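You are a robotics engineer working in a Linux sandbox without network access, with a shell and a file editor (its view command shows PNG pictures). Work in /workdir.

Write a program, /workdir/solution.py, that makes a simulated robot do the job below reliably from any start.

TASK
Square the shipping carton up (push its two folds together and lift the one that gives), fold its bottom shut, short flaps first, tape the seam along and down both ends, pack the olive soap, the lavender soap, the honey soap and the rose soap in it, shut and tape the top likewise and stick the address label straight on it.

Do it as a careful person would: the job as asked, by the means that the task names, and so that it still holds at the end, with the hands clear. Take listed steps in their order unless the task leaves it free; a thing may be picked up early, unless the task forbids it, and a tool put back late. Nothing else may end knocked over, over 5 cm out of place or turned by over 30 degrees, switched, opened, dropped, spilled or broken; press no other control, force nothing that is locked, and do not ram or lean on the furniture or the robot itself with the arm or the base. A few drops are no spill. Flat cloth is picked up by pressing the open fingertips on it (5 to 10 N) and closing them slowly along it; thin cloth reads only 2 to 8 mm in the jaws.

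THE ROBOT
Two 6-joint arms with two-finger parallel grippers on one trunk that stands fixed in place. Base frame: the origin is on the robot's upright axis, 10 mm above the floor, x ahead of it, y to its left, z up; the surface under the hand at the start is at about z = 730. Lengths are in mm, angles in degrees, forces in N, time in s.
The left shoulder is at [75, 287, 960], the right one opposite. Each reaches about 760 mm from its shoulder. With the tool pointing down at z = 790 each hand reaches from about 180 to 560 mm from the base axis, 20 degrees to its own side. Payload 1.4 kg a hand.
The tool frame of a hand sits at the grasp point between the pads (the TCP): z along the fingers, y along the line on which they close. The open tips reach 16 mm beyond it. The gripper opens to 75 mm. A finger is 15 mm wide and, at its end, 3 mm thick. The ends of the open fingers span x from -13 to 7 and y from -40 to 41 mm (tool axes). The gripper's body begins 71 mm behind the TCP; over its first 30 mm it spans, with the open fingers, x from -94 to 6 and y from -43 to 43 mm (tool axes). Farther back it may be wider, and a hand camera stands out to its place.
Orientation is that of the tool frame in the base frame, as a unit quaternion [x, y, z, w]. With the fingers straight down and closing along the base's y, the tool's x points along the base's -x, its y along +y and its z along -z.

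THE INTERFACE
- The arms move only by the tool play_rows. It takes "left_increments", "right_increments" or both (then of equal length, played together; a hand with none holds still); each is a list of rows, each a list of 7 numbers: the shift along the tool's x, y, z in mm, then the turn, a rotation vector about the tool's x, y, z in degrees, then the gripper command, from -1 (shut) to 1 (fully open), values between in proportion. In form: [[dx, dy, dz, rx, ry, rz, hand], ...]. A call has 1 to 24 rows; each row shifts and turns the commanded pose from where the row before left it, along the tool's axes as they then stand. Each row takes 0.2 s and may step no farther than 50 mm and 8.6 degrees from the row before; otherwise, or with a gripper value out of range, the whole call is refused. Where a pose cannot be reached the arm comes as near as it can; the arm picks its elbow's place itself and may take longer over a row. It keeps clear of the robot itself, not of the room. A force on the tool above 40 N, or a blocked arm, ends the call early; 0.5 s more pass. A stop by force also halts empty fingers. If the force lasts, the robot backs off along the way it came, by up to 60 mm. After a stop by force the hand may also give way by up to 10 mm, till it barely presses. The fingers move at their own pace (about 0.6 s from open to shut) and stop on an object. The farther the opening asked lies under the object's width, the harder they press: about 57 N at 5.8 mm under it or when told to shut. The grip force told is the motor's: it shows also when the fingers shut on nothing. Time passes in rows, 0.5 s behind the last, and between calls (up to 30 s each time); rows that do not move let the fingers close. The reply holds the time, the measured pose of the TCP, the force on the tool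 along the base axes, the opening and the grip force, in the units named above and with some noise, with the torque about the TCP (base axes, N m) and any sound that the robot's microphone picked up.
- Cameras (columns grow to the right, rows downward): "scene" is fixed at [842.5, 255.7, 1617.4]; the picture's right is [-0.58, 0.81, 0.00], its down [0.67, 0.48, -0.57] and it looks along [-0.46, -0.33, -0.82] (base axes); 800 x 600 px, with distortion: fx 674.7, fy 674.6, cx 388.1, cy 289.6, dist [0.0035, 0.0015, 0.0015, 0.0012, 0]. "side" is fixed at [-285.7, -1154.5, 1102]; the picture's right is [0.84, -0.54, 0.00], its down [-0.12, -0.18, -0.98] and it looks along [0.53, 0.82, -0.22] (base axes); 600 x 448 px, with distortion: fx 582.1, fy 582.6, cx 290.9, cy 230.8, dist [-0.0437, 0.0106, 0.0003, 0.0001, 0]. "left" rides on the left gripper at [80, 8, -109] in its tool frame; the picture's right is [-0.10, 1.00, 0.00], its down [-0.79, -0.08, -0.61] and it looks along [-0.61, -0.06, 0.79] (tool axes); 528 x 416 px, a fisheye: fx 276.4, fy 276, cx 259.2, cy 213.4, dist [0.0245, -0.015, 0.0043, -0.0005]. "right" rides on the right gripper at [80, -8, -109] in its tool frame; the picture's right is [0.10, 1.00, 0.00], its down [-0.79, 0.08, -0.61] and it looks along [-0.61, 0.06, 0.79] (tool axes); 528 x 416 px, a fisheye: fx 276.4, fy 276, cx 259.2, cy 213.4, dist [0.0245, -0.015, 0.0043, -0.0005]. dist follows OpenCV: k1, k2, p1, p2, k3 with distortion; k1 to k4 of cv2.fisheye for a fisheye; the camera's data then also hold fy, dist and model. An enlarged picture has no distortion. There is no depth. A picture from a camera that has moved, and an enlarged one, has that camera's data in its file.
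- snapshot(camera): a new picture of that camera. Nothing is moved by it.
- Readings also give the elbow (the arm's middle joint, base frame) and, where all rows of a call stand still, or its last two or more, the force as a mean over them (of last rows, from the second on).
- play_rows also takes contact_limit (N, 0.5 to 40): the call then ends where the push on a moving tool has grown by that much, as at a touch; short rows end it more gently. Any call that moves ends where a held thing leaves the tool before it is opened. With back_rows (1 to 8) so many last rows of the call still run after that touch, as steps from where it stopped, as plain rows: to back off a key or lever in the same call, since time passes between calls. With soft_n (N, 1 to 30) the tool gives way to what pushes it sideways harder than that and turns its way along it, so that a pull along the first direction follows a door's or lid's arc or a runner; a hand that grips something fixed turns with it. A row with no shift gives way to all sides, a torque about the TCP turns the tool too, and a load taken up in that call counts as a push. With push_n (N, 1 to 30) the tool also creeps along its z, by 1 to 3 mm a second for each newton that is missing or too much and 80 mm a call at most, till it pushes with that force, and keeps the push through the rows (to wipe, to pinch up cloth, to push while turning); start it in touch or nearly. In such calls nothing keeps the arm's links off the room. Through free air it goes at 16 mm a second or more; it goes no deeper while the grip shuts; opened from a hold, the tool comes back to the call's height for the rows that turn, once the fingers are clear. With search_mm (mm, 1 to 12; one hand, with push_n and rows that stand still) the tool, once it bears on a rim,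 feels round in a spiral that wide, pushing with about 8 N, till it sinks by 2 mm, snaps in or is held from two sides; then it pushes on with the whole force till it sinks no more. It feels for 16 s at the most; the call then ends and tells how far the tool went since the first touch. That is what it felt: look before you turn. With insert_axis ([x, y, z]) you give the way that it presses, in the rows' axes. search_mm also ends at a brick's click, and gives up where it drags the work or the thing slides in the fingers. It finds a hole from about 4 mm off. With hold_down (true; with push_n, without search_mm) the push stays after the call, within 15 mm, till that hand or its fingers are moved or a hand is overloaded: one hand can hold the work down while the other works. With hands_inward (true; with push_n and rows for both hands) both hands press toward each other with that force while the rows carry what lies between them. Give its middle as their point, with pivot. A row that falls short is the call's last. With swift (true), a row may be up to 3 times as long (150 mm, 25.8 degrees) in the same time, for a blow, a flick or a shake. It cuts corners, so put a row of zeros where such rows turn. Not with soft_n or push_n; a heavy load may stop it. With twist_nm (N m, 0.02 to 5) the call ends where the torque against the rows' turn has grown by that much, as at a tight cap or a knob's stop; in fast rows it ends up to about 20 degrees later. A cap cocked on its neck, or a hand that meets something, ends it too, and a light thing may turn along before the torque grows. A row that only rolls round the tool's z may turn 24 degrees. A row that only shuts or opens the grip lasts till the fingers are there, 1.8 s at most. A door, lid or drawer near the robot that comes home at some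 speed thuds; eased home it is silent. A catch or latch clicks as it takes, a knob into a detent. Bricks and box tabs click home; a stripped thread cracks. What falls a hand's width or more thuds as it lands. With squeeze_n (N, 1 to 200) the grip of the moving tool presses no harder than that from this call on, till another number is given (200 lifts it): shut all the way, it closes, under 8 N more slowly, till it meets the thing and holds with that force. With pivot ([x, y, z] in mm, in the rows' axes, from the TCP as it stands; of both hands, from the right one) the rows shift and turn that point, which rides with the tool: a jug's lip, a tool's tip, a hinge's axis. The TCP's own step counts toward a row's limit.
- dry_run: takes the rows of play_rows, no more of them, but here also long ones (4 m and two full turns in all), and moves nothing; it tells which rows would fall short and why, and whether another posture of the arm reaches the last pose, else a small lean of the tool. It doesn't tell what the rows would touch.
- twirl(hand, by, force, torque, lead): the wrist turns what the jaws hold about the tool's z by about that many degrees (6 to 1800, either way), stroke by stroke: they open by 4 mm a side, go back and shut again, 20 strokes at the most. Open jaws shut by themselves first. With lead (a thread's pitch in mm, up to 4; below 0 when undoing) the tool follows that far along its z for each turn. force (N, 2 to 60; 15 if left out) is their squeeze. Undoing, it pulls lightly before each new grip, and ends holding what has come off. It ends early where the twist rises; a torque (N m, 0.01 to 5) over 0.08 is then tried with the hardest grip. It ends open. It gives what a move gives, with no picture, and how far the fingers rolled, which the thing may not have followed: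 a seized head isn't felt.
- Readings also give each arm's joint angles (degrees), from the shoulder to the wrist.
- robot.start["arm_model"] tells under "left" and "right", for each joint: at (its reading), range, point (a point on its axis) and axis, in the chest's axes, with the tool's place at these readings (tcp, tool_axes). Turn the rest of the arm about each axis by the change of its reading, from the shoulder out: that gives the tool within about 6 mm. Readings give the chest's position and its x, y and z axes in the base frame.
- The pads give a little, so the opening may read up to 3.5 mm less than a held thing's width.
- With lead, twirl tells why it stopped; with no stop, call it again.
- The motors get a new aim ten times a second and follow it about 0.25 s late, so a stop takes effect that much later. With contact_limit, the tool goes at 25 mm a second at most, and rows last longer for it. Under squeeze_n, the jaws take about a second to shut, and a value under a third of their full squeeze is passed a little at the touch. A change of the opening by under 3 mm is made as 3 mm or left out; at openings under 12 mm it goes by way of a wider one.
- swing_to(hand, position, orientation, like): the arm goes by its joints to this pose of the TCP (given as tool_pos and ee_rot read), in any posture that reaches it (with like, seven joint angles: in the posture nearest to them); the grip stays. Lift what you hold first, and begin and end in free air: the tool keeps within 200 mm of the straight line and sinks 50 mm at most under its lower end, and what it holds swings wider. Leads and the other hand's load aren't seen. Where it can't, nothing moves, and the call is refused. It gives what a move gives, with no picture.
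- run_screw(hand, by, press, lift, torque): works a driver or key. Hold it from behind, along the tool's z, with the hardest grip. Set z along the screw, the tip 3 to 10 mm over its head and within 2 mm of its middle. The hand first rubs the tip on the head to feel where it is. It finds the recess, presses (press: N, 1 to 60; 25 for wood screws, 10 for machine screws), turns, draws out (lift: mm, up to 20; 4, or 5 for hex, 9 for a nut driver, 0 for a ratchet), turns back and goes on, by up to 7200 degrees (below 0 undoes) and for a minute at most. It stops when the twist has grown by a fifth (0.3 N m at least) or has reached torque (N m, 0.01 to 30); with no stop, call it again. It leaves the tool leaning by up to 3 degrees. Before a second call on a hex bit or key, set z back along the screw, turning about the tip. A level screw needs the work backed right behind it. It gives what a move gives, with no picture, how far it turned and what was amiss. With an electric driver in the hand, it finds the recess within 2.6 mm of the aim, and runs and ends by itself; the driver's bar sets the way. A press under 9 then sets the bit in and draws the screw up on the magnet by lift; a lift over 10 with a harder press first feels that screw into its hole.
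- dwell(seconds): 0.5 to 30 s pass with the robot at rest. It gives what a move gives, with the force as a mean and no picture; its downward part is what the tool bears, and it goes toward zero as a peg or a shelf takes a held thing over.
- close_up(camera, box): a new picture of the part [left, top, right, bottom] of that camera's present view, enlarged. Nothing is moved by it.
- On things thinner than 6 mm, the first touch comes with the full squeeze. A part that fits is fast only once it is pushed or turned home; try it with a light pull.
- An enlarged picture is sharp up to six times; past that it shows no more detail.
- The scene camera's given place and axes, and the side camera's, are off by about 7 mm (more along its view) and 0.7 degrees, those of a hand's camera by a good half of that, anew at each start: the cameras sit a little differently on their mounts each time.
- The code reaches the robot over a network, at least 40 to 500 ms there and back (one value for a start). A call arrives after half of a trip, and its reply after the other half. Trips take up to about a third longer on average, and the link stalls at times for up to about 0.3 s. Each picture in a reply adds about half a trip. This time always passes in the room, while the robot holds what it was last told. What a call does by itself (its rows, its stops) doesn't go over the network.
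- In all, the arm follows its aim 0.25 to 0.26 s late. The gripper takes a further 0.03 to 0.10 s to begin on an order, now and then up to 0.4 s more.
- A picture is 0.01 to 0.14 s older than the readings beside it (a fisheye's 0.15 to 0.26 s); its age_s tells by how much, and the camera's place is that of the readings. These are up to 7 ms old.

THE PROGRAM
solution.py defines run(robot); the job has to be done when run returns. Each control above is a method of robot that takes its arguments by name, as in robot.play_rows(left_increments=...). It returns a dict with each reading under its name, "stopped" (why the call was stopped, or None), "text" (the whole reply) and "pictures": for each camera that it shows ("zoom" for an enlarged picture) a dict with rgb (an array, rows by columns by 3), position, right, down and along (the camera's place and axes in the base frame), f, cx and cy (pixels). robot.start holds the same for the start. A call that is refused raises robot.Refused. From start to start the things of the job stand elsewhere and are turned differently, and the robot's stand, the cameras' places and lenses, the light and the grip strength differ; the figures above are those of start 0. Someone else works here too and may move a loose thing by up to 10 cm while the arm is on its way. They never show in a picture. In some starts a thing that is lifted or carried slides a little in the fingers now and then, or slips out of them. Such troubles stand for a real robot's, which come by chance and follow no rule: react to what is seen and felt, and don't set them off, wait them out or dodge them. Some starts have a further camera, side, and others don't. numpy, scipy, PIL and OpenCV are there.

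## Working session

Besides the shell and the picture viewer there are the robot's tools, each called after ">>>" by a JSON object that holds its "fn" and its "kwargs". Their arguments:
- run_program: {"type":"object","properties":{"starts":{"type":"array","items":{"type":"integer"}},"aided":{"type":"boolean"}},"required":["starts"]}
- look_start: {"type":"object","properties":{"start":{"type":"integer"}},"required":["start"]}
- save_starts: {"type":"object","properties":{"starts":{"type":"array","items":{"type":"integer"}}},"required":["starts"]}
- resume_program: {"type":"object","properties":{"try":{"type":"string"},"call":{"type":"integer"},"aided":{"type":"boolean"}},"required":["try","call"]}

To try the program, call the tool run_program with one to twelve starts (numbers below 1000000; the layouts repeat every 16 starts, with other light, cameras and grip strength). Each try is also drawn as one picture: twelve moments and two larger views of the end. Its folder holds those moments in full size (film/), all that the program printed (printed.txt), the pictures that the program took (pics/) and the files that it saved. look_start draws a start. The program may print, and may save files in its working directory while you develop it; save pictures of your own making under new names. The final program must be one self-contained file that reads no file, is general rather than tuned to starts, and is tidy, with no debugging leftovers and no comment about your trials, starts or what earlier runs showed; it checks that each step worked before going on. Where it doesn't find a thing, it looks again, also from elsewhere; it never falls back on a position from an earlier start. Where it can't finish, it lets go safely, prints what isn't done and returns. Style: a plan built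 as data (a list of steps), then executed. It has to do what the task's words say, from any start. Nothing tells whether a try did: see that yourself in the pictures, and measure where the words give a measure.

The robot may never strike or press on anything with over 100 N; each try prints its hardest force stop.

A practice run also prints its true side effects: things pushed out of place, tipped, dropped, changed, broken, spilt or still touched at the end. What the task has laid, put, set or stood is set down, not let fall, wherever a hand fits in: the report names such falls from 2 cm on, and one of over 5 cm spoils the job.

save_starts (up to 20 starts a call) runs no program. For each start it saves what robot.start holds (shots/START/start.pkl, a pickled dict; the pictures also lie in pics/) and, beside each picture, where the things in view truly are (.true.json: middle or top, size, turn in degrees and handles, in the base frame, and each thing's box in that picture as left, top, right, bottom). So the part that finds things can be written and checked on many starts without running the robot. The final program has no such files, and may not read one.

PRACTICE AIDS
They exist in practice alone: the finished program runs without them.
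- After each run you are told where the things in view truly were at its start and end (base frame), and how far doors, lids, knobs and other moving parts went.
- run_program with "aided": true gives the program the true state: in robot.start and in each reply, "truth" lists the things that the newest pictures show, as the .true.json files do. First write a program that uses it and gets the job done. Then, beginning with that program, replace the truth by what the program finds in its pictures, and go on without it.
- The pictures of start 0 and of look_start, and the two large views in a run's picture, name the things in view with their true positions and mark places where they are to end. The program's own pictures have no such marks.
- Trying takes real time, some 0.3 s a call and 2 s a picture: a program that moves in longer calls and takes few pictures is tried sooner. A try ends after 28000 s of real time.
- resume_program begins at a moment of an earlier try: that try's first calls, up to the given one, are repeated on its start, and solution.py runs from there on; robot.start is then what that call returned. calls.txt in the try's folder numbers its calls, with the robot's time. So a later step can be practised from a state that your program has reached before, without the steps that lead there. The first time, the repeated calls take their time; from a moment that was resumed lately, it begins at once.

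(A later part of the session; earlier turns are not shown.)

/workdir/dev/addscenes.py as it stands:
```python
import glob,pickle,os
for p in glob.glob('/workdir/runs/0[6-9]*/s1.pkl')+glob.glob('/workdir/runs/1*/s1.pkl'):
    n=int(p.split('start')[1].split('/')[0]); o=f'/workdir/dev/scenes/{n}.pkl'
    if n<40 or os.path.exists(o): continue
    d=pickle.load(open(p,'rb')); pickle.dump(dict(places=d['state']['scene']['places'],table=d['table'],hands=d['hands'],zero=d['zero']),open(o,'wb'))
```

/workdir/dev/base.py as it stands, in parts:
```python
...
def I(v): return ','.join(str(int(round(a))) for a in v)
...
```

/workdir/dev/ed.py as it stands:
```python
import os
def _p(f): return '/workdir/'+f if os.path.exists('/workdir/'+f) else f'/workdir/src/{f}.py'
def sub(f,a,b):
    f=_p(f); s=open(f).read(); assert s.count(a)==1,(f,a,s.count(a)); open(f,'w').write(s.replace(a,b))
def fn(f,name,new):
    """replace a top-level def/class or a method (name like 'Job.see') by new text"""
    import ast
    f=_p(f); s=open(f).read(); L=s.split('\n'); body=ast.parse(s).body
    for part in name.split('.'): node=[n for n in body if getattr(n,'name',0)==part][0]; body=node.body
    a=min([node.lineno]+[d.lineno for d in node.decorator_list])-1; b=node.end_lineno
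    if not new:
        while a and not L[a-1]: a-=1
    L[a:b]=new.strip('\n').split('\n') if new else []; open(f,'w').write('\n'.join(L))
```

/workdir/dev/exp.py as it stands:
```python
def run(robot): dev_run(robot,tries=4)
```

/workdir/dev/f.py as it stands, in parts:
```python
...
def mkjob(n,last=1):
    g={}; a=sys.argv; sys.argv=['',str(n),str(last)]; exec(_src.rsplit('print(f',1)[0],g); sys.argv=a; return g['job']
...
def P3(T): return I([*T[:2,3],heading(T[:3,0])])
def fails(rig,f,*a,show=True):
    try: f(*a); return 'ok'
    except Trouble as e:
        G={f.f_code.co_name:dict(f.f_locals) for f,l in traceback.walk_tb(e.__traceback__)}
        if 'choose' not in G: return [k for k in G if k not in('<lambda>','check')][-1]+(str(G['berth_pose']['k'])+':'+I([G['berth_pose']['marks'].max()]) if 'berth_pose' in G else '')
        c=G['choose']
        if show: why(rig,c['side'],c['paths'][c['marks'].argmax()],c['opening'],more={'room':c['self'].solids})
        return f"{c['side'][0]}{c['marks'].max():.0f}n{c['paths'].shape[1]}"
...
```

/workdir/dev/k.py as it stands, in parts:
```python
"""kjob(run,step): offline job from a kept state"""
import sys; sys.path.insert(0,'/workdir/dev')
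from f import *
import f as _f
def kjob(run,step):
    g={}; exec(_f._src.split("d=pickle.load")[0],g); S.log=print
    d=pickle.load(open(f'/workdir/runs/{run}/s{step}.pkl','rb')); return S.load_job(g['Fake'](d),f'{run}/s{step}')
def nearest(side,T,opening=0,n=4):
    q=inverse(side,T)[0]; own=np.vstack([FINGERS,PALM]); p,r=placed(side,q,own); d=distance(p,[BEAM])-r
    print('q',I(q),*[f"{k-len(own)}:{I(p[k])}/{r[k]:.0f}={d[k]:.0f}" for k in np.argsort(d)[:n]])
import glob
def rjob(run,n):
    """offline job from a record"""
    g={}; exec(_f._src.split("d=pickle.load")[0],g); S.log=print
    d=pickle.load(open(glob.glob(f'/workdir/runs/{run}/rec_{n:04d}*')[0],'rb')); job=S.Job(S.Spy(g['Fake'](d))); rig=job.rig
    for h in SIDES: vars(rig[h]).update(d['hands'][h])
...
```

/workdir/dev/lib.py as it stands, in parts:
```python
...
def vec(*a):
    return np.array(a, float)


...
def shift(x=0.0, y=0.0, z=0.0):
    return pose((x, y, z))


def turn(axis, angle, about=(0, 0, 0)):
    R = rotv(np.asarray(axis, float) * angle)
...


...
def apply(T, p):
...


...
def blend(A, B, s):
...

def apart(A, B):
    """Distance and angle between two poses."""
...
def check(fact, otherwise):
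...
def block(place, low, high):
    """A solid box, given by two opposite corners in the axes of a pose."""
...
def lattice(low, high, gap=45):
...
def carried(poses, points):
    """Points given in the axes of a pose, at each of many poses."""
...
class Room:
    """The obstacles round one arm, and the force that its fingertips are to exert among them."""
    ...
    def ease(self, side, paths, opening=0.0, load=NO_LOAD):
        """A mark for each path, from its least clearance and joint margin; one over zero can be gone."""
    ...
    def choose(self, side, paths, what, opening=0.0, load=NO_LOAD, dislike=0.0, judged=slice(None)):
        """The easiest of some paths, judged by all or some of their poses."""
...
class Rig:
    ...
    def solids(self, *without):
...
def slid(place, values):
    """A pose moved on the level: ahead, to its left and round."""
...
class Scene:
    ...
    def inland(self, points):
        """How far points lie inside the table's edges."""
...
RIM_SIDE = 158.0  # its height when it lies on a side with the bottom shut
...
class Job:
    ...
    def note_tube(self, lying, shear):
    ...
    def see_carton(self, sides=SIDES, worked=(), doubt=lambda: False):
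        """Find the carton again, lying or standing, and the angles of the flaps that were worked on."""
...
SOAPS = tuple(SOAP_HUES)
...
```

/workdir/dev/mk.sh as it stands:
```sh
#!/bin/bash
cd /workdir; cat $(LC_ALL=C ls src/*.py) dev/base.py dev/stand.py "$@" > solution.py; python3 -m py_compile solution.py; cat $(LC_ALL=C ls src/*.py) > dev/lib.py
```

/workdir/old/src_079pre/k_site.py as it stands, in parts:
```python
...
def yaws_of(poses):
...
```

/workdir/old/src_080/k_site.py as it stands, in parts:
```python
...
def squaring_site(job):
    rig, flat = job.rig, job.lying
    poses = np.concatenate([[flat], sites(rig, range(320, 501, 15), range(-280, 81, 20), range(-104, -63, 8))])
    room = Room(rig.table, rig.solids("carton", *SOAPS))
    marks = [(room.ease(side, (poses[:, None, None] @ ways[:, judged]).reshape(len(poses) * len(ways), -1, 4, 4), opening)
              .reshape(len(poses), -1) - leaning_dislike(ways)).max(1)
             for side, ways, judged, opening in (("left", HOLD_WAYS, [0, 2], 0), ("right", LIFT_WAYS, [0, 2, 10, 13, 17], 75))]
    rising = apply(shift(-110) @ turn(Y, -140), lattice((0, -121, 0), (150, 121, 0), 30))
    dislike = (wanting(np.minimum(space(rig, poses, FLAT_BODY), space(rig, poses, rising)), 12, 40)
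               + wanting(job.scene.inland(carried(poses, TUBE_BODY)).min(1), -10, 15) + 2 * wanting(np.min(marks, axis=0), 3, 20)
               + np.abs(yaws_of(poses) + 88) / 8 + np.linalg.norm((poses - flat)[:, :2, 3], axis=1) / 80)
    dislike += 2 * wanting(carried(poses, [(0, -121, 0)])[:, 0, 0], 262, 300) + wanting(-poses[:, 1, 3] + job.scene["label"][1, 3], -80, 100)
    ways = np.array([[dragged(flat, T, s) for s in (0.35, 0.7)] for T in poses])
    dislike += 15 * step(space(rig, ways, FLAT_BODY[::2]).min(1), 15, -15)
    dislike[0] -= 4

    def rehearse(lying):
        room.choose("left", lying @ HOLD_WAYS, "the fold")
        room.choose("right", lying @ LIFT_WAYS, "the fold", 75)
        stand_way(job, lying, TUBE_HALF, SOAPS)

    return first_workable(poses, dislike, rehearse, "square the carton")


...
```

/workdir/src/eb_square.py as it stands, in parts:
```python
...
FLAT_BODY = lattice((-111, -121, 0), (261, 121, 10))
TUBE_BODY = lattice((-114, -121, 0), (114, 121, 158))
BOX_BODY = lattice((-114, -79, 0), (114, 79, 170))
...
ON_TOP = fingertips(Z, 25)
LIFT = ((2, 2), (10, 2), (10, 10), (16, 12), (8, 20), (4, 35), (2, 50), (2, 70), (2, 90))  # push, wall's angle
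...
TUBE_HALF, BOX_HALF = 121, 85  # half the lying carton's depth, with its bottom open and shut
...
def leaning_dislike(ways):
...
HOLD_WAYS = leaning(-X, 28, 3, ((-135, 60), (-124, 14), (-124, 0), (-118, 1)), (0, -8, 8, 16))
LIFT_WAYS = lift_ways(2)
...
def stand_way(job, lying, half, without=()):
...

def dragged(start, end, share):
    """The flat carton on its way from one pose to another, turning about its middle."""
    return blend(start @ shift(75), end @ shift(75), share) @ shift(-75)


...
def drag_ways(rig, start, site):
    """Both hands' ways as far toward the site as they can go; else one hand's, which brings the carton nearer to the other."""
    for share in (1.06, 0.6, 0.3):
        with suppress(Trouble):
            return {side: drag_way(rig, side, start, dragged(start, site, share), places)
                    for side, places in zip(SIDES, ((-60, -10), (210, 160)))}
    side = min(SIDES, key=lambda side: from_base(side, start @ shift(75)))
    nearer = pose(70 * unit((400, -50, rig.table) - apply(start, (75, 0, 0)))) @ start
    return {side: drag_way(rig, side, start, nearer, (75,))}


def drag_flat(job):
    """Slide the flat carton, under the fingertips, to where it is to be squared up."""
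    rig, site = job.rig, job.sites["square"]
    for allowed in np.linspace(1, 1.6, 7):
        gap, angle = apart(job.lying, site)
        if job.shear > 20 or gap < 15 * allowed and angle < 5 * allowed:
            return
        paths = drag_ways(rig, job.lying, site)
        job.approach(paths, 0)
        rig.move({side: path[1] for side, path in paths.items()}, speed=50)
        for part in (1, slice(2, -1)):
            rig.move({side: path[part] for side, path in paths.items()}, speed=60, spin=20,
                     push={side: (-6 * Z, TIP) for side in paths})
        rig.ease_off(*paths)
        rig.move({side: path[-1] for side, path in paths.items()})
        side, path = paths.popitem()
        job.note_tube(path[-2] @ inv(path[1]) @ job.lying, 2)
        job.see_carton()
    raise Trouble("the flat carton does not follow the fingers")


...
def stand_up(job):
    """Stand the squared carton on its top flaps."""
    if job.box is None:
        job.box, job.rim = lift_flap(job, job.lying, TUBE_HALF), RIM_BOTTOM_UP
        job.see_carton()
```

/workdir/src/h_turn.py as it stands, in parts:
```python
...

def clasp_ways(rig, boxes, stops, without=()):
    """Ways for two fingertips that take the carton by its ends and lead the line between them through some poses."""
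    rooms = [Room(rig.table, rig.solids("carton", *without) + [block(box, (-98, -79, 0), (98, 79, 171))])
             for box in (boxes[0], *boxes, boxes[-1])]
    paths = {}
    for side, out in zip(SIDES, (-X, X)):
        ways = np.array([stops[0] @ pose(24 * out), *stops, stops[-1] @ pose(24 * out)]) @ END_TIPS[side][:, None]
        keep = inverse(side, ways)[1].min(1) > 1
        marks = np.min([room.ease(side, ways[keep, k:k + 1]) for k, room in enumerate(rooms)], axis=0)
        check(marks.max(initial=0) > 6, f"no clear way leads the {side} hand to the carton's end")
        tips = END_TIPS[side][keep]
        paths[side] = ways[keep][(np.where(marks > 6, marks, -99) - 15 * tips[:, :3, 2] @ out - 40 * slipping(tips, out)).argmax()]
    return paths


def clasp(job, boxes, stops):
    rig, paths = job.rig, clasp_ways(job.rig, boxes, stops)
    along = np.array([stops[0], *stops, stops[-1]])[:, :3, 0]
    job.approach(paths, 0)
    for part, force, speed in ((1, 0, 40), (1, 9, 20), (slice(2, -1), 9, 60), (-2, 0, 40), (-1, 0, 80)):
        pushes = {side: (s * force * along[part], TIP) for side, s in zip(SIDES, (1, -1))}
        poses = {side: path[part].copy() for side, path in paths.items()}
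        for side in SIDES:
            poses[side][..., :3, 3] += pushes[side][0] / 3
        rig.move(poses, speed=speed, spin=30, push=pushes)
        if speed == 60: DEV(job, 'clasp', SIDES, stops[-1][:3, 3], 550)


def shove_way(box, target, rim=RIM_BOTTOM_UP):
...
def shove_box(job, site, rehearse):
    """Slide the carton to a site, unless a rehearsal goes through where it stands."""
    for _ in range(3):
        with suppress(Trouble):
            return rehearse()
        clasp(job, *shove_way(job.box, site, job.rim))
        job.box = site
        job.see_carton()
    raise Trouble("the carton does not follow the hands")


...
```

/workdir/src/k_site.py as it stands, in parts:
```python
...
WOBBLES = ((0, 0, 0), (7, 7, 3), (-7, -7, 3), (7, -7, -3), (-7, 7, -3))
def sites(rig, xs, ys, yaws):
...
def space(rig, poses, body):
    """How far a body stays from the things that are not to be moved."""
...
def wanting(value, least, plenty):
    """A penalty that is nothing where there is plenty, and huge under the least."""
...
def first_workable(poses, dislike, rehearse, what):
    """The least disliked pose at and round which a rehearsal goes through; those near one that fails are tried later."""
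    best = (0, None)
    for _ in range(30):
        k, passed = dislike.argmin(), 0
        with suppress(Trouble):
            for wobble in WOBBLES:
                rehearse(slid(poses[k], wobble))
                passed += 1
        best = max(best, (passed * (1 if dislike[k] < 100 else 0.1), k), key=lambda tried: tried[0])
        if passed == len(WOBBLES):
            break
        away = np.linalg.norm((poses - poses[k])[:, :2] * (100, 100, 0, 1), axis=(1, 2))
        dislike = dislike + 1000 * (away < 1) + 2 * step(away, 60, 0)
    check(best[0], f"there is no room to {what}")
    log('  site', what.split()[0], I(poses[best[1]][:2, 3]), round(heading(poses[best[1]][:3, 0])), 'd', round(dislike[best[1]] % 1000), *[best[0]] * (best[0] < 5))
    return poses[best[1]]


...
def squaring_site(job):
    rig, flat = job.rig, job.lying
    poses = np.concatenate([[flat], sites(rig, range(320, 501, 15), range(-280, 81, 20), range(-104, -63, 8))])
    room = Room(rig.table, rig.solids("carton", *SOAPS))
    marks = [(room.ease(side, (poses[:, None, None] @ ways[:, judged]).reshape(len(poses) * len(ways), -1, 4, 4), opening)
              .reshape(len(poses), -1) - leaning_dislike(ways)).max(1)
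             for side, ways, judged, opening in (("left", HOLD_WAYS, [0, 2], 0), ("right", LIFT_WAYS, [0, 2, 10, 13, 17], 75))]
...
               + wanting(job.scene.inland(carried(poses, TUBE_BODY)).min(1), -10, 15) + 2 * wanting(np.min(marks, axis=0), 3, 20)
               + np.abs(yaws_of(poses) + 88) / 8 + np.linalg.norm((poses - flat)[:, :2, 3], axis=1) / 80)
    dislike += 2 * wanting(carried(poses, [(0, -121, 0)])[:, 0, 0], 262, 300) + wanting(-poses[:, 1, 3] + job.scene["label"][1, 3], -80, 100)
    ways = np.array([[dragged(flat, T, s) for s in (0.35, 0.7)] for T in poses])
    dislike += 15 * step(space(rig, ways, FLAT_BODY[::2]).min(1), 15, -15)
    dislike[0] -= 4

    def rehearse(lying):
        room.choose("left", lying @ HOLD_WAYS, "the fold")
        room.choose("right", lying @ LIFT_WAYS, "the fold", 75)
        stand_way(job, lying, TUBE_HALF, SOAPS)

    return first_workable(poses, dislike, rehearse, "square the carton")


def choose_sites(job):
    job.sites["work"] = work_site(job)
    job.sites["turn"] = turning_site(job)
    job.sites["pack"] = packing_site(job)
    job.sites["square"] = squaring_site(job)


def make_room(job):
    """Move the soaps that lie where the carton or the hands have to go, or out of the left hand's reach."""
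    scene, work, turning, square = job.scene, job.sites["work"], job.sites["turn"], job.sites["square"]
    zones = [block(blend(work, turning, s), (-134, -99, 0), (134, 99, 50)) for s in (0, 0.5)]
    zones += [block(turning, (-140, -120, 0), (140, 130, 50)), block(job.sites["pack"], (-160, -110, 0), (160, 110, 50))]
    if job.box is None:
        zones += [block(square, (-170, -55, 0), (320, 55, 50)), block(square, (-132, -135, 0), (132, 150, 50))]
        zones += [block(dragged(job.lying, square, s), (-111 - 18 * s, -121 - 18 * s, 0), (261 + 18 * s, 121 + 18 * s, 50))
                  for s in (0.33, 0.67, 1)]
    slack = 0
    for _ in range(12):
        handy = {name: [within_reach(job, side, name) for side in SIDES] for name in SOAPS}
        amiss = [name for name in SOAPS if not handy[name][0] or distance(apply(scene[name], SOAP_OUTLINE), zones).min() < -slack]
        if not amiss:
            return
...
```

View /workdir/dev/m2.png

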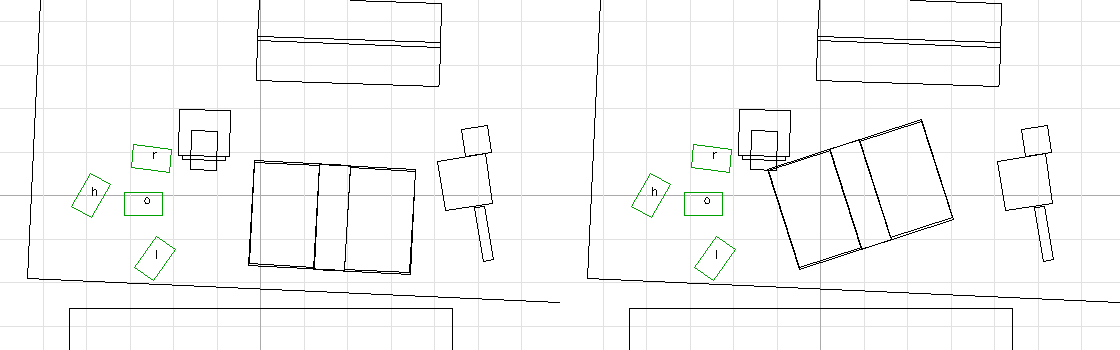

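View /workdir/dev/m.png

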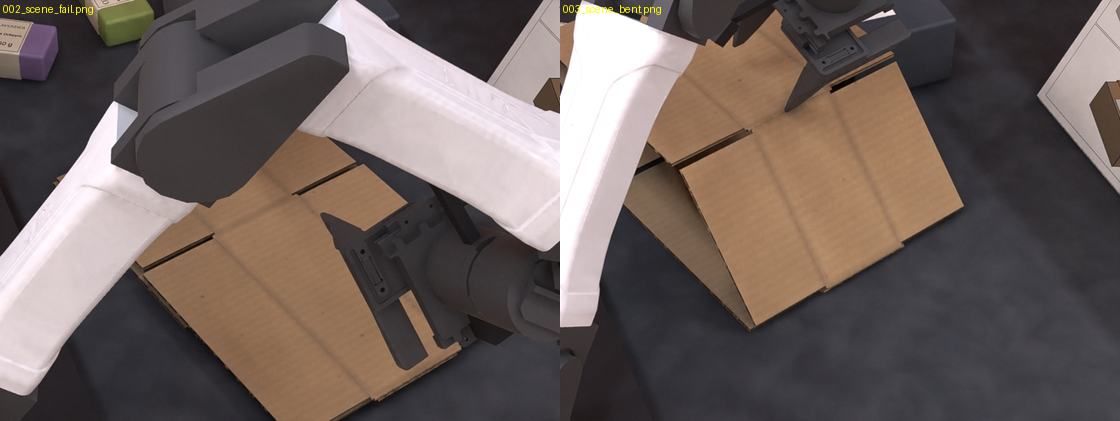

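```bash
cd /workdir; python3 - <<'E'
import sys; sys.path.insert(0,'dev')
from ed import *
sub('src/k_site.py','''    rising = apply(shift(-110) @ turn(Y, -140), lattice((0, -121, 0), (150, 121, 0), 30))
    dislike = (wanting(np.minimum(space(rig, poses, FLAT_BODY), space(rig, poses, rising)), 12, 40)
''','''    dislike = (wanting(space(rig, poses, SQUARING_ROOM), 12, 40)
''')
sub('src/eb_square.py','''ON_TOP = ''','''SQUARING_ROOM = np.array([(x, y, z) for z in (5, 40, 75, 110) for y in np.linspace(-121, 121, 9)
                          for x in np.linspace(-111 - 1.2 * z, 261, 2 + 16 * (abs(y) > 120))])  # round what the walls sweep
ON_TOP = ''')
E
dev/mk.sh dev/exp.py; cd dev; cat > t38.py <<'E'
from k import *
job=kjob('080_start116',4); rig=job.rig; flat=job.lying
poses = np.concatenate([[flat], sites(rig, range(320, 501, 15), range(-280, 81, 20), range(-104, -63, 8))])
room = Room(rig.table, rig.solids("carton", *SOAPS))
marks = [(room.ease(side, (poses[:, None, None] @ ways[:, judged]).reshape(len(poses) * len(ways), -1, 4, 4), opening).reshape(len(poses), -1) - leaning_dislike(ways)).max(1) for side, ways, judged, opening in (("left", HOLD_WAYS, [0, 2], 0), ("right", LIFT_WAYS, [0, 2, 10, 13, 17], 75))]
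sp=space(rig, poses, SQUARING_ROOM); inl=job.scene.inland(carried(poses, TUBE_BODY)).min(1); fr=carried(poses, [(0, -121, 0)])[:, 0, 0]
d=wanting(sp,12,40)+wanting(inl,-10,15)+2*wanting(np.min(marks,0),3,20)+2*wanting(fr,262,300)+np.abs(yaws_of(poses) + 88) / 8
for k in [0,*np.argsort(d)[:22]]:
    print(P3(poses[k]),'d',round(d[k]),'sp',round(sp[k]),'inl',round(inl[k]),'m',I([marks[0][k],marks[1][k]]),'fr',round(fr[k]),fails(rig,stand_way,job,poses[k],TUBE_HALF,SOAPS,show=False))
squaring_site(job)
E
python3 t38.py
```

```text
354,-89,-93 d 395 sp 0 inl 50 m 16,13 fr 233 ok
395,-100,-64 d 12 sp 26 inl 53 m 23,19 fr 286 either_hand
395,-80,-64 d 13 sp 19 inl 52 m 23,19 fr 286 either_hand
380,-80,-64 d 15 sp 25 inl 37 m 23,20 fr 271 either_hand
380,-100,-64 d 16 sp 25 inl 38 m 23,20 fr 271 either_hand
380,-60,-64 d 16 sp 22 inl 37 m 23,20 fr 271 either_hand
410,-100,-64 d 17 sp 16 inl 68 m 23,7 fr 301 either_hand
380,-120,-64 d 19 sp 13 inl 39 m 23,19 fr 271 either_hand
380,-100,-72 d 29 sp 17 inl 46 m 23,4 fr 265 either_hand
395,-120,-64 d 117 sp 11 inl 54 m 23,16 fr 286 either_hand
380,-40,-64 d 118 sp 12 inl 36 m 23,20 fr 271 either_hand
395,-60,-64 d 119 sp 7 inl 52 m 23,19 fr 286 either_hand
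380,-20,-64 d 120 sp 10 inl 35 m 23,20 fr 271 either_hand
395,-40,-64 d 120 sp 6 inl 51 m 23,19 fr 286 either_hand
380,-80,-72 d 121 sp 10 inl 45 m 23,21 fr 265 either_hand
380,-60,-72 d 122 sp 9 inl 44 m 23,22 fr 265 ok
425,-120,-72 d 122 sp 0 inl 92 m 17,18 fr 310 either_hand
410,-80,-72 d 123 sp 0 inl 75 m 19,19 fr 295 either_hand
395,-80,-72 d 124 sp 3 inl 60 m 22,21 fr 280 either_hand
410,-120,-64 d 124 sp 8 inl 69 m 23,4 fr 301 either_hand
410,-80,-64 d 124 sp 4 inl 67 m 23,10 fr 301 either_hand
425,-100,-72 d 124 sp -2 inl 91 m 16,19 fr 310 either_hand
410,-60,-72 d 125 sp -2 inl 74 m 17,20 fr 295 ok
  site square 380,20 -64 d 133 0.5
```

```bash
cd /workdir; python3 dev/addscenes.py | tail -3; ls dev/scenes | wc -l; cd dev; cat > t40.py <<'E'
from k import *
def sq(job,gun,stand):
    rig, flat = job.rig, job.lying
    keepg=rig.things.pop('gun') if gun else None
    sw=S.stand_way
    if not stand: S.stand_way=lambda *a:None
    out=[]; S.log=lambda *a:out.append(' '.join(map(str,a[2:])))
    try: squaring_site(job)
    except Trouble as e: out.append('FAIL')
    S.stand_way=sw
    if gun: rig.things['gun']=keepg
    return out[-1].ljust(24)
L=sorted((int(f[:-4]) for f in os.listdir('/workdir/dev/scenes')),key=lambda n:(n%16,n))
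for n in L[int(sys.argv[1])::2]:
    job=mkjob(n,1); print(n%16,n,sq(job,0,1),sq(job,1,1),sq(job,0,0),flush=True)
E
(python3 t40.py 0 > /tmp/a0 & python3 t40.py 1 > /tmp/a1; wait); cat /tmp/a0 /tmp/a1 | sort -n -k1,1 -k2,2
```

```text
69
0 0 395,-140 -72 d 34 2      410,-240 -104 d 14       410,-140 -72 d 10       
0 64 395,-100 -80 d 30 1      410,-240 -104 d 14       410,-140 -72 d 10       
0 80 395,-140 -80 d 33 1      410,-240 -104 d 14       410,-160 -72 d 9        
0 96 380,80 -104 d 30 2       410,-240 -104 d 14       410,-140 -72 d 10       
0 112 395,-140 -80 d 33 1      410,-240 -104 d 14       410,-140 -72 d 10       
1 1 425,-120 -88 d 7         425,-120 -88 d 7         425,-180 -88 d 2        
1 49 425,-120 -88 d 7         425,-120 -88 d 7         425,-180 -88 d 2        
1 65 425,-140 -88 d 5         425,-140 -88 d 5         425,-180 -88 d 2        
1 97 425,-120 -88 d 7         425,-120 -88 d 7         425,-200 -88 d 3        
2 2 440,-100 -80 d 6         440,-60 -80 d 6          440,-100 -80 d 6        
2 50 440,-100 -80 d 6         455,-120 -80 d 5         440,-100 -80 d 6        
2 82 440,-60 -80 d 7          455,-120 -80 d 5         440,-120 -80 d 6        
2 98 440,-100 -80 d 6         455,-120 -80 d 5         440,-100 -80 d 6        
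2 114 440,-100 -80 d 6         455,-120 -80 d 5         440,-100 -80 d 6        
3 3 410,-260 -104 d 25 1     410,-260 -104 d 25 1     395,-200 -72 d 11       
3 51 395,-260 -104 d 29 2     395,-260 -104 d 28 2     395,-200 -72 d 11       
3 67 410,-280 -104 d 27 1     410,-280 -104 d 28 1     395,-200 -72 d 11       
3 99 395,-260 -104 d 28 1     395,-260 -104 d 28 1     395,-200 -72 d 11       
3 115 410,-260 -104 d 14       410,-260 -104 d 17       395,-200 -72 d 11       
4 4 380,-60 -64 d 32 1       425,-160 -96 d 4         395,-100 -64 d 12       
4 68 380,20 -64 d 133 0.5     425,-160 -96 d 4         395,-100 -64 d 12       
4 84 380,20 -64 d 133 0.5     425,-160 -96 d 4         395,-100 -64 d 12       
4 116 380,20 -64 d 133 0.5     425,-160 -96 d 4         395,-100 -64 d 12       
5 5 425,-140 -96 d 12        425,-140 -96 d 12        425,-260 -88 d 6        
5 53 425,-140 -96 d 13        425,-140 -96 d 13        425,-260 -88 d 6        
5 69 425,-140 -96 d 13        425,-140 -96 d 13        425,-260 -88 d 6        
5 85 425,-180 -96 d 11        425,-180 -96 d 11        425,-260 -88 d 6        
5 101 425,-140 -96 d 12        425,-140 -96 d 12        402,-279 -92 d 5        
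5 117 425,-140 -96 d 13        425,-140 -96 d 13        425,-260 -88 d 6        
6 6 440,-120 -88 d 4         440,-120 -88 d 3         440,-160 -88 d 2        
6 54 440,-120 -88 d 5         440,-120 -88 d 5         440,-180 -88 d 2        
6 70 440,-120 -88 d 5         440,-120 -88 d 5         440,-180 -88 d 2        
6 86 440,-120 -88 d 5         440,-120 -88 d 5         440,-180 -88 d 2        
6 102 440,-120 -88 d 5         440,-120 -88 d 5         440,-180 -88 d 2        
7 7 395,20 -72 d 16          425,-160 -88 d 3         410,-80 -72 d 7         
7 71 410,-40 -72 d 11         425,-160 -104 d 3        410,-60 -72 d 7         
7 103 410,-40 -72 d 14         425,-160 -104 d 4        410,-80 -72 d 7         
7 119 410,-40 -72 d 11         425,-160 -104 d 3        410,-60 -72 d 7         
8 8 395,40 -96 d 23          410,-260 -104 d 21 2     410,-180 -72 d 7        
8 72 395,-80 -80 d 20         395,-80 -80 d 20         410,-180 -72 d 8        
8 104 395,-80 -80 d 20         395,-80 -80 d 20         410,-160 -72 d 8        
9 9 455,20 -104 d 6          455,-20 -88 d 1          455,20 -104 d 6         
9 73 455,0 -104 d 7           470,-40 -88 d 1          455,0 -104 d 7          
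9 89 455,0 -104 d 6           470,-60 -88 d 1          455,0 -104 d 6          
9 121 455,0 -104 d 7           470,-60 -88 d 1          455,0 -104 d 7          
10 10 410,-40 -80 d 16         410,-40 -80 d 15         410,-140 -72 d 5        
10 74 410,-40 -80 d 15         410,-140 -88 d 14        410,-160 -72 d 5        
10 106 410,-40 -80 d 15         410,-40 -80 d 15         410,-160 -72 d 5        
11 11 425,-60 -88 d 7          425,-60 -88 d 7          425,-180 -80 d 2        
11 91 425,-100 -80 d 5         425,-100 -80 d 5         425,-160 -80 d 3        
11 123 425,-100 -80 d 5         425,-100 -80 d 6         425,-160 -80 d 3        
12 12 485,-60 -96 d 7          485,-60 -96 d 7          500,-120 -88 d 1        
12 76 485,-80 -88 d 6          485,-80 -88 d 6          500,-120 -88 d 1        
12 92 485,-60 -96 d 7          485,-60 -96 d 7          500,-120 -88 d 1        
12 124 485,-80 -96 d 7          485,-80 -96 d 7          500,-120 -88 d 1        
13 13 395,-140 -72 d 34 1      395,-140 -72 d 28 1      395,-140 -72 d 15       
13 61 410,-60 -88 d 128 0.5    FAIL                     395,-140 -72 d 15       
13 77 410,-60 -88 d 128 0.5    FAIL                     395,-140 -72 d 15       
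13 109 380,0 -104 d 28          380,0 -104 d 28          395,-140 -72 d 15       
13 125 410,-60 -88 d 128 0.5    FAIL                     395,-140 -72 d 15       
14 14 425,-20 -72 d 12         425,-20 -72 d 12         425,-20 -72 d 12        
14 62 425,-100 -88 d 1         425,-120 -88 d 1         425,-100 -88 d 1        
14 94 425,-20 -72 d 11         425,-20 -72 d 11         425,-20 -72 d 11        
14 110 485,-40 -80 d 16         485,-40 -80 d 16         500,-60 -88 d 12        
14 126 425,-20 -72 d 11         425,-20 -72 d 11         425,-20 -72 d 11        
15 15 410,-100 -88 d 14        410,-100 -88 d 14        410,-100 -88 d 14       
15 63 410,-100 -88 d 15        410,-100 -88 d 14        410,-100 -80 d 13       
15 95 410,-100 -88 d 15        410,-100 -88 d 14        410,-100 -80 d 13       
15 111 410,-100 -88 d 16        410,-100 -88 d 14        410,-100 -80 d 13       
```

```bash
cd /workdir; python3 - <<'E'
import sys; sys.path.insert(0,'dev')
from ed import *
k='src/k_site.py'
sub(k,'''    for _ in range(30):
        k, passed''','''    for _ in range(60):
        k, passed''')
sub(k,'''    dislike[0] -= 4

    def rehearse(lying):
        room.choose("left", lying @ HOLD_WAYS, "the fold")
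        room.choose("right", lying @ LIFT_WAYS, "the fold", 75)
        stand_way(job, lying, TUBE_HALF, SOAPS)

    return first_workable(poses, dislike, rehearse, "square the carton")
''','''    dislike[0] -= 4
    for k in np.flatnonzero(dislike < dislike.min() + 5):
        with suppress(Trouble):
            for wobble in WOBBLES:
                rehearse_standing(job, slid(poses[k], wobble), SOAPS)
            dislike[k] -= 5

    def rehearse(lying):
        room.choose("left", lying @ HOLD_WAYS, "the fold")
        room.choose("right", lying @ LIFT_WAYS, "the fold", 75)
        clasp_ways(rig, *shove_way(lying, lying, RIM_SIDE), SOAPS, TUBE_HALF)

    return first_workable(poses, dislike, rehearse, "square the carton")


def standing_site(job):
    rig, square = job.rig, job.sites["square"]
    poses = np.concatenate([[square], sites(rig, range(380, 501, 15), range(-280, 81, 20), range(-112, -71, 8))])
    dislike = (wanting(space(rig, poses, STANDING_ROOM), 12, 35)
               + wanting(space(rig, [blend(square, T, 0.5) for T in poses], TUBE_BODY), 8, 25)
               + wanting(job.scene.inland(carried(poses, TUBE_BODY)).min(1), -10, 15)
               + np.linalg.norm((poses - square)[:, :2] * (100, 100, 0, 1), axis=(1, 2)) / 50)

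    def rehearse(lying):
        rehearse_standing(job, lying, SOAPS)
        clasp_ways(rig, *shove_way(square, lying, RIM_SIDE), SOAPS, TUBE_HALF)

    return first_workable(poses, dislike, rehearse, "stand the carton up")
''')
sub(k,'''    job.sites["square"] = squaring_site(job)
''','''    job.sites["square"] = squaring_site(job)
    job.sites["stand"] = standing_site(job)
''')
sub(k,'''block(square, (-132, -135, 0), (132, 150, 50))]''','''block(job.sites["stand"], (-132, -135, 0), (132, 150, 50))]''')
h='src/h_turn.py'
sub(h,'def clasp_ways(rig, boxes, stops, without=()):','def clasp_ways(rig, boxes, stops, without=(), half=79):')
sub(h,'(-98, -79, 0), (98, 79, 171)','(-98, -half, 0), (98, half, 171)')
sub(h,'''def clasp(job, boxes, stops):
    rig, paths = job.rig, clasp_ways(job.rig, boxes, stops)''','''def clasp(job, boxes, stops, half=79):
    rig, paths = job.rig, clasp_ways(job.rig, boxes, stops, (), half)''')
sub(h,'''        clasp(job, *shove_way(job.box, site, job.rim))
        job.box = site
        job.see_carton()
    raise''','''        if job.box is None:
            clasp(job, *shove_way(job.lying, site, RIM_SIDE), TUBE_HALF)
            job.note_tube(site, job.shear)
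        else:
            clasp(job, *shove_way(job.box, site, job.rim))
            job.box = site
        job.see_carton()
    raise''')
e='src/eb_square.py'
sub(e,'''ON_TOP = ''','''STANDING_ROOM = np.array([(x, y, z) for z in (5, 40, 75, 110, 150) for x in np.linspace(-114, 114, 9)
                          for y in np.linspace(-121, 121 + 0.36 * z, 2 + 8 * (abs(x) > 113))])
ON_TOP = ''')
sub(e,'''def dragged(''','''def rehearse_standing(job, lying, without=("carton",)):
    check(space(job.rig, lying, STANDING_ROOM) > 3, "there is no room to stand the carton up")
    stand_way(job, lying, TUBE_HALF, without)


def dragged(''')
sub(e,'''    if job.box is None:
        job.box, job.rim = lift_flap''','''    if job.box is None:
        shove_box(job, job.sites["stand"], lambda: rehearse_standing(job, job.lying))
        job.box, job.rim = lift_flap''')
sub(e,'''    for share in (1.06, 0.6, 0.3):''','''    lag = 10 / max(vec(*apart(start, site)) @ (1, 2), 15)  # the carton trails the fingertips by this share of the way
    for share in (1 + lag, 0.6, 0.3):''')
sub(e,'''        if job.shear > 20 or gap < 15 * allowed and angle < 5 * allowed:''','''        roomy = space(rig, job.lying, SQUARING_ROOM) > min(15, space(rig, site, SQUARING_ROOM) - 5 * allowed**2)
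        if job.shear > 20 or gap < 15 * allowed and angle < 5 * allowed and roomy:''')
E
dev/mk.sh dev/exp.py; cd dev; cat > t40.py <<'E'
from k import *
L=sorted((int(f[:-4]) for f in os.listdir('/workdir/dev/scenes')),key=lambda n:(n%16,n))
L=[n for n in L if n>=100 or n in (4,61,0,3,72)]
import io,contextlib
for n in L[int(sys.argv[1])::2]:
    job=mkjob(n,1); out=[]; S.log=lambda *a:out.append(' '.join(map(str,a[2:])).ljust(22)); t=time.time()
    try: job.sites['square']=squaring_site(job); standing_site(job)
    except Trouble as e: out.append(str(e))
    print(n%16,n,*out,round(time.time()-t),flush=True)
E
(python3 t40.py 0 > /tmp/a0 & python3 t40.py 1 > /tmp/a1; wait); cat /tmp/a0 /tmp/a1 | sort -n -k1,1 -k2,2
```

```text
0 0 410,-140 -72 d 10      440,-220 -112 d 3      5
0 112 410,-140 -72 d 10      410,-200 -104 d 2      5
2 114 440,-100 -80 d 1       455,-120 -80 d 0       6
3 3 395,-200 -72 d 11      440,-220 -112 d 3      5
3 115 410,-260 -104 d 9      410,-260 -104 d 0      5
4 4 395,-100 -64 d 12      395,-100 -96 d 2       6
4 116 395,-100 -64 d 12      395,-100 -96 d 2       5
5 101 402,-279 -92 d 5       425,-60 -104 d 12      5
5 117 425,-260 -88 d 6       410,-100 -104 d 14     5
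6 102 425,-140 -88 d 0       470,-160 -112 d 2      6
7 103 410,-80 -72 d 7        440,-80 -88 d 1        6
7 119 410,-60 -72 d 7        425,-80 -88 d 1        6
8 72 410,-180 -72 d 8       455,-240 -112 d 2      5
8 104 410,-160 -72 d 8       470,-260 -112 d 3      5
9 121 455,0 -104 d 2         470,0 -104 d 0         7
10 106 410,-160 -72 d 5       380,-180 -96 d 1       6
11 123 425,-100 -80 d 999     395,-160 -96 d 2       6
12 124 485,-80 -88 d 999      485,-80 -88 d 3        7
13 61 395,-140 -72 d 15      425,-280 -112 d 9      6
13 109 395,-140 -72 d 15      425,-280 -112 d 10     6
13 125 395,-140 -72 d 15      425,-280 -112 d 10     6
14 110 485,-40 -80 d 10       500,-20 -80 d 0        6
14 126 410,-20 -72 d 7        380,-100 -88 d 2       7
15 111 410,-100 -80 d 13      380,-20 -96 d 6        6
```

```bash
cd /workdir; sed -n '/^#7 /,$p' runs/080_start121/log.txt | cut -c1-160; cat src/f_flaps.py; ls runs/080_start121/*.png | xargs -n1 basename | tr '\n' ' '
```

```text
#7 [141] 270s bring the carton before the hands
[147] towed |l 394,-120,989 e-1,4,-6 1d F-1,1,-1 M1,12,-5 w2.7
  [155] carton l 492,-121,-52 d 2,1,0 a 0,0,0,0 true -0,1,0,0 sh 84/84 q 71/4
#8 [156] 297s fold the first short bottom flap
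   lag 7
[162] short |r 528,-174,903 e3,-3,9 3d F-3,0,6 M-11,-9,-3 w0.0
  [168] carton r 492,-108,-53 d -10,8,-1 a 72,0,0,0 true 70,-2,-0,0 sh 89/87 q 80/2
#9 [169] 324s fold the second short bottom flap
   lag 10
[175] short |r 455,-58,897 e4,4,5 2d F4,-1,5 M-5,-2,3 w0.0
  [181] carton r 488,-103,-52 d -6,-1,1 a 72,0,64,0 true 70,-2,68,0 sh 87/87 q 83/1
#10 [182] 350s fold the long bottom flaps
   aside 30,0,20 25
  [198] carton r 531,-90,-81 d 16,42,-29 a 90,0,90,90 true 85,-1,82,25 sh 87/91 q 76/1
  [201] carton r 532,-90,-81 d 0,1,0 a 90,0,90,90 true 85,-1,82,25 sh 87/91 q 77/1
  [214] carton l 490,-92,-91 d -4,-41,-10 a 88,12,88,20 true 83,11,83,24 sh 87/90 q 81/1
  [217] carton l 490,-95,-91 d 3,-1,-1 a 88,12,88,24 true 83,11,83,24 sh 88/90 q 83/3
TROUBLE [217] a long flap has not taken its fold @fold_long
  [226] carton r 491,-91,-93 d -4,1,-2 a 88,12,88,24 true 83,11,83,24 sh 92/90 q 89/1
   aside 20,-30,20 27
  [242] carton r 546,-108,-110 d 14,56,-16 a 90,12,90,90 true 83,10,83,22 sh 92/90 q 77/1
  [245] carton r 541,-106,-111 d 0,-5,-1 a 90,0,90,90 true 83,10,83,22 sh 92/90 q 75/4
  [258] carton l 499,-103,-121 d 11,-40,-10 a 88,36,88,12 true 84,30,85,26 sh 92/90 q 83/1
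  [261] carton l 495,-103,-121 d 2,-4,0 a 88,32,88,20 true 84,30,85,26 sh 89/90 q 82/3
TROUBLE [261] a long flap has not taken its fold @fold_long
  [269] carton r 496,-96,-121 d -6,-3,0 a 90,32,88,24 true 84,30,85,26 sh 92/90 q 84/4
TROUBLE [269] the right hand has no clear way to the short flaps @fold_long>wedge_way
  [276] carton r 496,-97,-121 d 1,0,0 a 88,32,88,24 true 84,30,85,26 sh 92/90 q 84/3
TROUBLE [276] the right hand has no clear way to the short flaps @fold_long>wedge_way
GAVE UP


# ---------------------------------------------------------------- folding the flaps

RAMP = ((0, 0, 7.5), (12, 0, 7), (26, 2, 5.5), (40, 6, 4.5), (55, 11, 4), (68, 15, 4))  # flap angle, hand's turn, force


def ramp_ways(k, places):
    """Ways to fold a flap by its top edge under a sloping side of the shut fingers, and the forces that it takes.

    The push is so steep that the light carton stays put. The ways are given from the middle of the carton's rim."""
    flap, end = CREASES[k], 90 if k % 2 else 118
    fingers = FINGERS[:28, :3] @ np.swapaxes(ATTITUDES, 1, 2)
    tips = fingers[np.arange(len(fingers)), (fingers[:, :8] @ vec(sn(25), 0, -cs(25))).argmax(1)]
    behind = fingers[:, 8:] - tips[:, None]
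    slopes = np.degrees(np.arctan2(behind[..., 2], behind[..., 0]))
    paths = []
    for i in np.flatnonzero(np.abs(slopes.min(1) - 27) < 4):
        ramp = behind[i, slopes[i].argmin()]
        ramp = 17 * ramp / math.hypot(ramp[0], ramp[2])
        path = [pose(rotv(Y * a) @ (-4, 0, 75), rotv(Y * flatter)) @ pose(-tips[i] - ramp, ATTITUDES[i])
                for a, flatter, _ in RAMP]
        path += [pose(rotv(Y * a) @ (-4, -ramp[1], 57), rotv(Y * flatter)) @ pose(-tips[i], ATTITUDES[i])
                 for a, flatter in np.linspace((80, 15), (end, 0), 3)]
        paths += [flap @ shift(0, place, 0) @ np.array(path) for place in places]
    stages = [(force, 14) for *_, force in RAMP] + [(5, 90 - a) for a in np.linspace(80, end, 3)]
    return np.array(paths), np.array([flap[:3, :3] @ rotv(Y * -slant) @ -Z * force * (1.4 if k % 2 else 1) for force, slant in stages])


def wedge_ways():
    """Ways to hold both short flaps down, one with the fingertips and one with the heel of the fingers."""
    poses = []
    for roll, skew in product(range(-12, 25, 6), range(-24, 17, 8)):
        R = rotv(Z * skew) @ rotv(X * roll) @ rotv(Y * 33) @ down()
        tip, heel = R @ (-6, 0, 16), R @ (-94, 0, -52)
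        poses += [pose(vec(0, y, -2) - (*(tip + heel)[:2] / 2, heel[2]), R) for y in range(15, 41, 5)]
    return np.stack([shift(0, 0, 90) @ poses, poses], 1)


RAMP_WAYS = [ramp_ways(k, places) for k, places in enumerate(((0,), (20, 40), (-15, 0), (70, 85)))]
RAMP_SIDES = ("right", "right", "right", "left")
WEDGE_WAYS = wedge_ways()


def ramp_way(rig, box, rim, k, without=(), other=None):
    flaps = carton_solids(box, rim, (0, 0, 0, 0))[1:]
    body, end = block(box, (-114, -79, 0), (114, 79, rim - 25)), block(box, (60, -79, 0), (114, 79, rim - 4))
    near = (flaps[1:], [body], [*flaps[1::2], end], [flaps[1], body])[k]
    paths = box @ shift(0, 0, rim) @ RAMP_WAYS[k][0]
    judged = [0, 2, 4] if k == 3 else [0, 2, 4, 6, 8]
    room = Room(rig.table, rig.solids("carton", *without) + near, other, RAMP_WAYS[k][1][judged] @ box[:3, :3].T)
    return room.choose(RAMP_SIDES[k], paths, "a flap", judged=judged, dislike=8 * paths[:, 0, 2, 2])


def wedge_way(rig, box, rim, without=()):
    beside = carton_solids(box, rim, (90, -8, 90, 45))[2::2]
    return Room(rig.table, rig.solids("carton", *without) + beside).choose(
        "right", box @ shift(0, 0, rim) @ WEDGE_WAYS, "the short flaps", dislike=8 * WEDGE_WAYS[:, 0, 2, 2])


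class Ramp:
    """One hand's way over one flap, from where that flap stands."""

    def __init__(self, job, k):
        self.rig, self.side = job.rig, RAMP_SIDES[k]
        self.path = ramp_way(job.rig, job.box, job.rim, k, other=job.rig.room(self.side).other)
        self.forces = RAMP_WAYS[k][1] @ job.box[:3, :3].T
        self.done = int(np.argmin([abs(angle + 4 - job.flaps[k]) for angle, *_ in RAMP]))
        outward = 75 * sn(min(0, job.flaps[k] + 4)) * flap_frame(job.box, k, job.rim)[:3, 0]
        self.path[0, :3, 3] += outward
        job.rig[self.side].opening = 0
        job.rig.travel(self.side, shift(0, 0, 40) @ self.path[self.done])
        job.rig.move({self.side: shift(0, 0, 8) @ self.path[self.done]}, speed=60)

    def go(self, until=9):
        part = slice(self.done, until)
        self.rig.move({self.side: self.path[part]}, speed=40, push={self.side: (self.forces[part], TIP)})
        self.done = until

    def lean_aside(self, solids):
        """Keep the flap down, but turn the hand about its fingertips, away from some solids."""
        last, rig = self.path[-1], self.rig
        turns = np.array(list(product(range(-30, 31, 10), repeat=3)))
        poses = np.array([touching(apply(last, TIP), rotv(by) @ last[:3, :3]) for by in turns])
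        points = carried(poses, np.vstack([FINGERS[8:], PALM])[:, :3])
        rise = (points[..., 2] - apply(last, TIP)[2]) / np.linalg.norm(points - apply(last, TIP), axis=-1)
        dislike = np.linalg.norm(turns, axis=1) / 5 + wanting(rise.min(1), 0.1, 0.25) - np.minimum(distance(points[:, 8:], solids).min(1), 25)
        aside = rig.room(self.side, "carton").choose(self.side, poses[:, None], "a flap", dislike=dislike)
        log('   aside', I(logr(aside[0][:3, :3] @ last[:3, :3].T)), round(distance(apply(aside[0], FINGERS[16:, :3]), solids).min()))
        rig.move({self.side: aside}, push={self.side: (self.forces[-1], TIP)})


def pinch_way(job, stops, rim, flaps=(0, 0, 0, 0), shear=90, without=(), which=(1, 3)):
    """A hand and its way that take the open carton by a long flap and lead that through some of the carton's poses."""
    ways = list(product(which, (1, -1), (0, -35, 35), range(-45, 46, 15)))
    grasps = np.array([flap_frame(HERE, k, rim, shear) @ turn(Y, flaps[k] * (abs(flaps[k]) > 16))
                       @ touching(vec(-2, place, 48), rotv(X * tilt) @ axes(-Z, way * X)) for k, way, place, tilt in ways])
    stops = np.array([shift(0, 0, 55) @ stops[0], *stops, shift(0, 0, 55) @ stops[-1]])
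    solids = carton_solids(HERE, rim, flaps, shear)
    cramped = distance(carried(grasps, FINGERS[:, :3]), solids[1::2]).min(1) < 12
    cramped |= (distance(carried(grasps, PALM[:, :3]), solids) - PALM[:, 3]).min(1) < 10
    side, k = job.either_hand(stops @ grasps[~cramped, None], "a flap", 46, np.abs(ways)[~cramped, 2:].sum(1) / 15, without)
    return side, stops @ grasps[~cramped][k]


def tow_stops(start, end):
    return [blend(start, end, s) for s in np.linspace(0, 1, 4)]


def pinch_flap(job, stops, which=(1, 3)):
    rig = job.rig
    side, path = pinch_way(job, stops, job.rim, job.flaps, job.shear, which=which)
    job.approach({side: path}, 46)
    rig.move({side: path[1]}, speed=80)
    rig.grip({side: 0})
    check(rig[side].width > 1, "the flap is not in the fingers")
    return side, path


def leave_flap(rig, side, path):
    rig.move({side: path[-2]}, speed=50)
    rig.grip({side: 36})
    rig.move({side: path[-1]})


def spread_flaps(job):
    """Bend the long flaps a little outward, so that the short ones pass between them."""
    for k in (1, 3):
        crease = flap_frame(HERE, k, job.rim, job.shear)
        side, path = pinch_flap(job, [job.box, job.box @ crease @ turn(Y, -22) @ inv(crease), job.box], [k])
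        job.rig.move({side: path[1:3]}, speed=40, push={side: (-6 * Z, TIP)})
        DEV(job, 'spread', [side])
        leave_flap(job.rig, side, path)
        job.flaps[k] = 0
        job.see_carton([side])


def tow_box(job, site):
    """Take the open carton to a site: through the air while it is empty, since the table's drag would skew it."""
    rig, site = job.rig, job.sites[site]
    for allowed in (1, 1.3, 2):
        gap, angle = apart(job.box, site)
        if gap < 12 * allowed and angle < 3.5 * allowed:
            return
        side, path = pinch_flap(job, tow_stops(job.box, site))
        rig.move({side: shift(0, 0, 3 if job.packed else 24) @ path[1:-1]}, speed=80, spin=30)
        DEV(job, 'towed', [side])
        if job.packed:
            rig.move({side: path[-2] @ inv(rig[side].pose) @ path[-2]}, speed=50)  # makes up for the arm's lag
        leave_flap(rig, side, path)
        job.box = site
        job.see_carton([side])
    check(apart(job.box, site)[0] < 25, "the carton does not follow the hand")


def fold_short(job, k):
    rig, enough = job.rig, 58 if job.rim == RIM_BOTTOM_UP else 45  # the soaps stop the top flaps early
    if job.flaps[k] > enough:
        return
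    if job.attempt:
        tow_box(job, "work")
    if job.attempt % 2 and job.flaps[k] < 20:
        spread_flaps(job)
    job.free("left")
    ramp = Ramp(job, k)
    if job.packed:
        ramp.path[-1] = blend(*ramp.path[-2:], 0.5)
    ramp.go(4)
    log('   lag', round(apart(rig["right"].pose, rig["right"].goal)[0]))
    check(apart(rig["right"].pose, rig["right"].goal)[0] < (35 if job.attempt else 15), "a short flap is jammed")
    ramp.go()
    rig.rest(2.0)
    DEV(job, 'short', 'right')
    rig.move({"right": shift(0, 0, 70) @ rig["right"].goal})
    job.flaps[k] = enough + 15
    job.see_carton(["right"], [k], lambda: job.flaps[k] <= enough)
    check(job.flaps[k] > enough, "a short flap has not taken its fold")


def fold_long(job):
    rig = job.rig
    if min(job.flaps[1::2]) > 40:
        return
    if job.flaps[3] < 35:
        wedge = wedge_way(rig, job.box, job.rim)
        job.approach({"right": wedge}, 0)
        rig.move({"right": wedge[1]}, speed=60, push={"right": (-6 * Z, (-50, 0, -18))})
        DEV(job, "wedge")
        near = Ramp(job, 3)
        near.go(5)
        DEV(job, "near55")
        rig.move({"right": wedge[0]}, speed=80)
        rig.move({"right": shift(0, -120, 0) @ wedge[0]})
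    else:
        job.free("right")
        near = Ramp(job, 3)
    near.go()
    near.lean_aside([flap_solids(job.box, job.rim, (0, angle, 0, 0))[1] for angle in range(0, 90, 10)])
    job.flaps = [90, job.flaps[1], 90, 90]
    job.see_carton(["right"])
    Ramp(job, 1).go()
    DEV(job, "both")
    rig.rest(1.5)
    rig.move({side: shift(0, 0, 80) @ rig[side].goal for side in SIDES}, speed=80)
    job.note_box(flaps=(88, 53, 88, 53))
    job.free("right")
    job.see_carton(["left"], [1, 3], lambda: min(job.flaps[1::2]) <= 40)
    check(min(job.flaps[1::2]) > 40, "a long flap has not taken its fold")
000_scene_leave.png 001_scene_bent.png 002_scene_pinched.png 003_scene_towed.png 004_scene_short.png 005_scene_short.png 006_scene_wedge.png 007_scene_near55.png 008_scene_both.png 009_scene_fail.png 010_scene_wedge.png 011_scene_near55.png 012_scene_both.png 013_scene_fail.png 014_scene_fail.png 015_scene_fail.png film.png 
```

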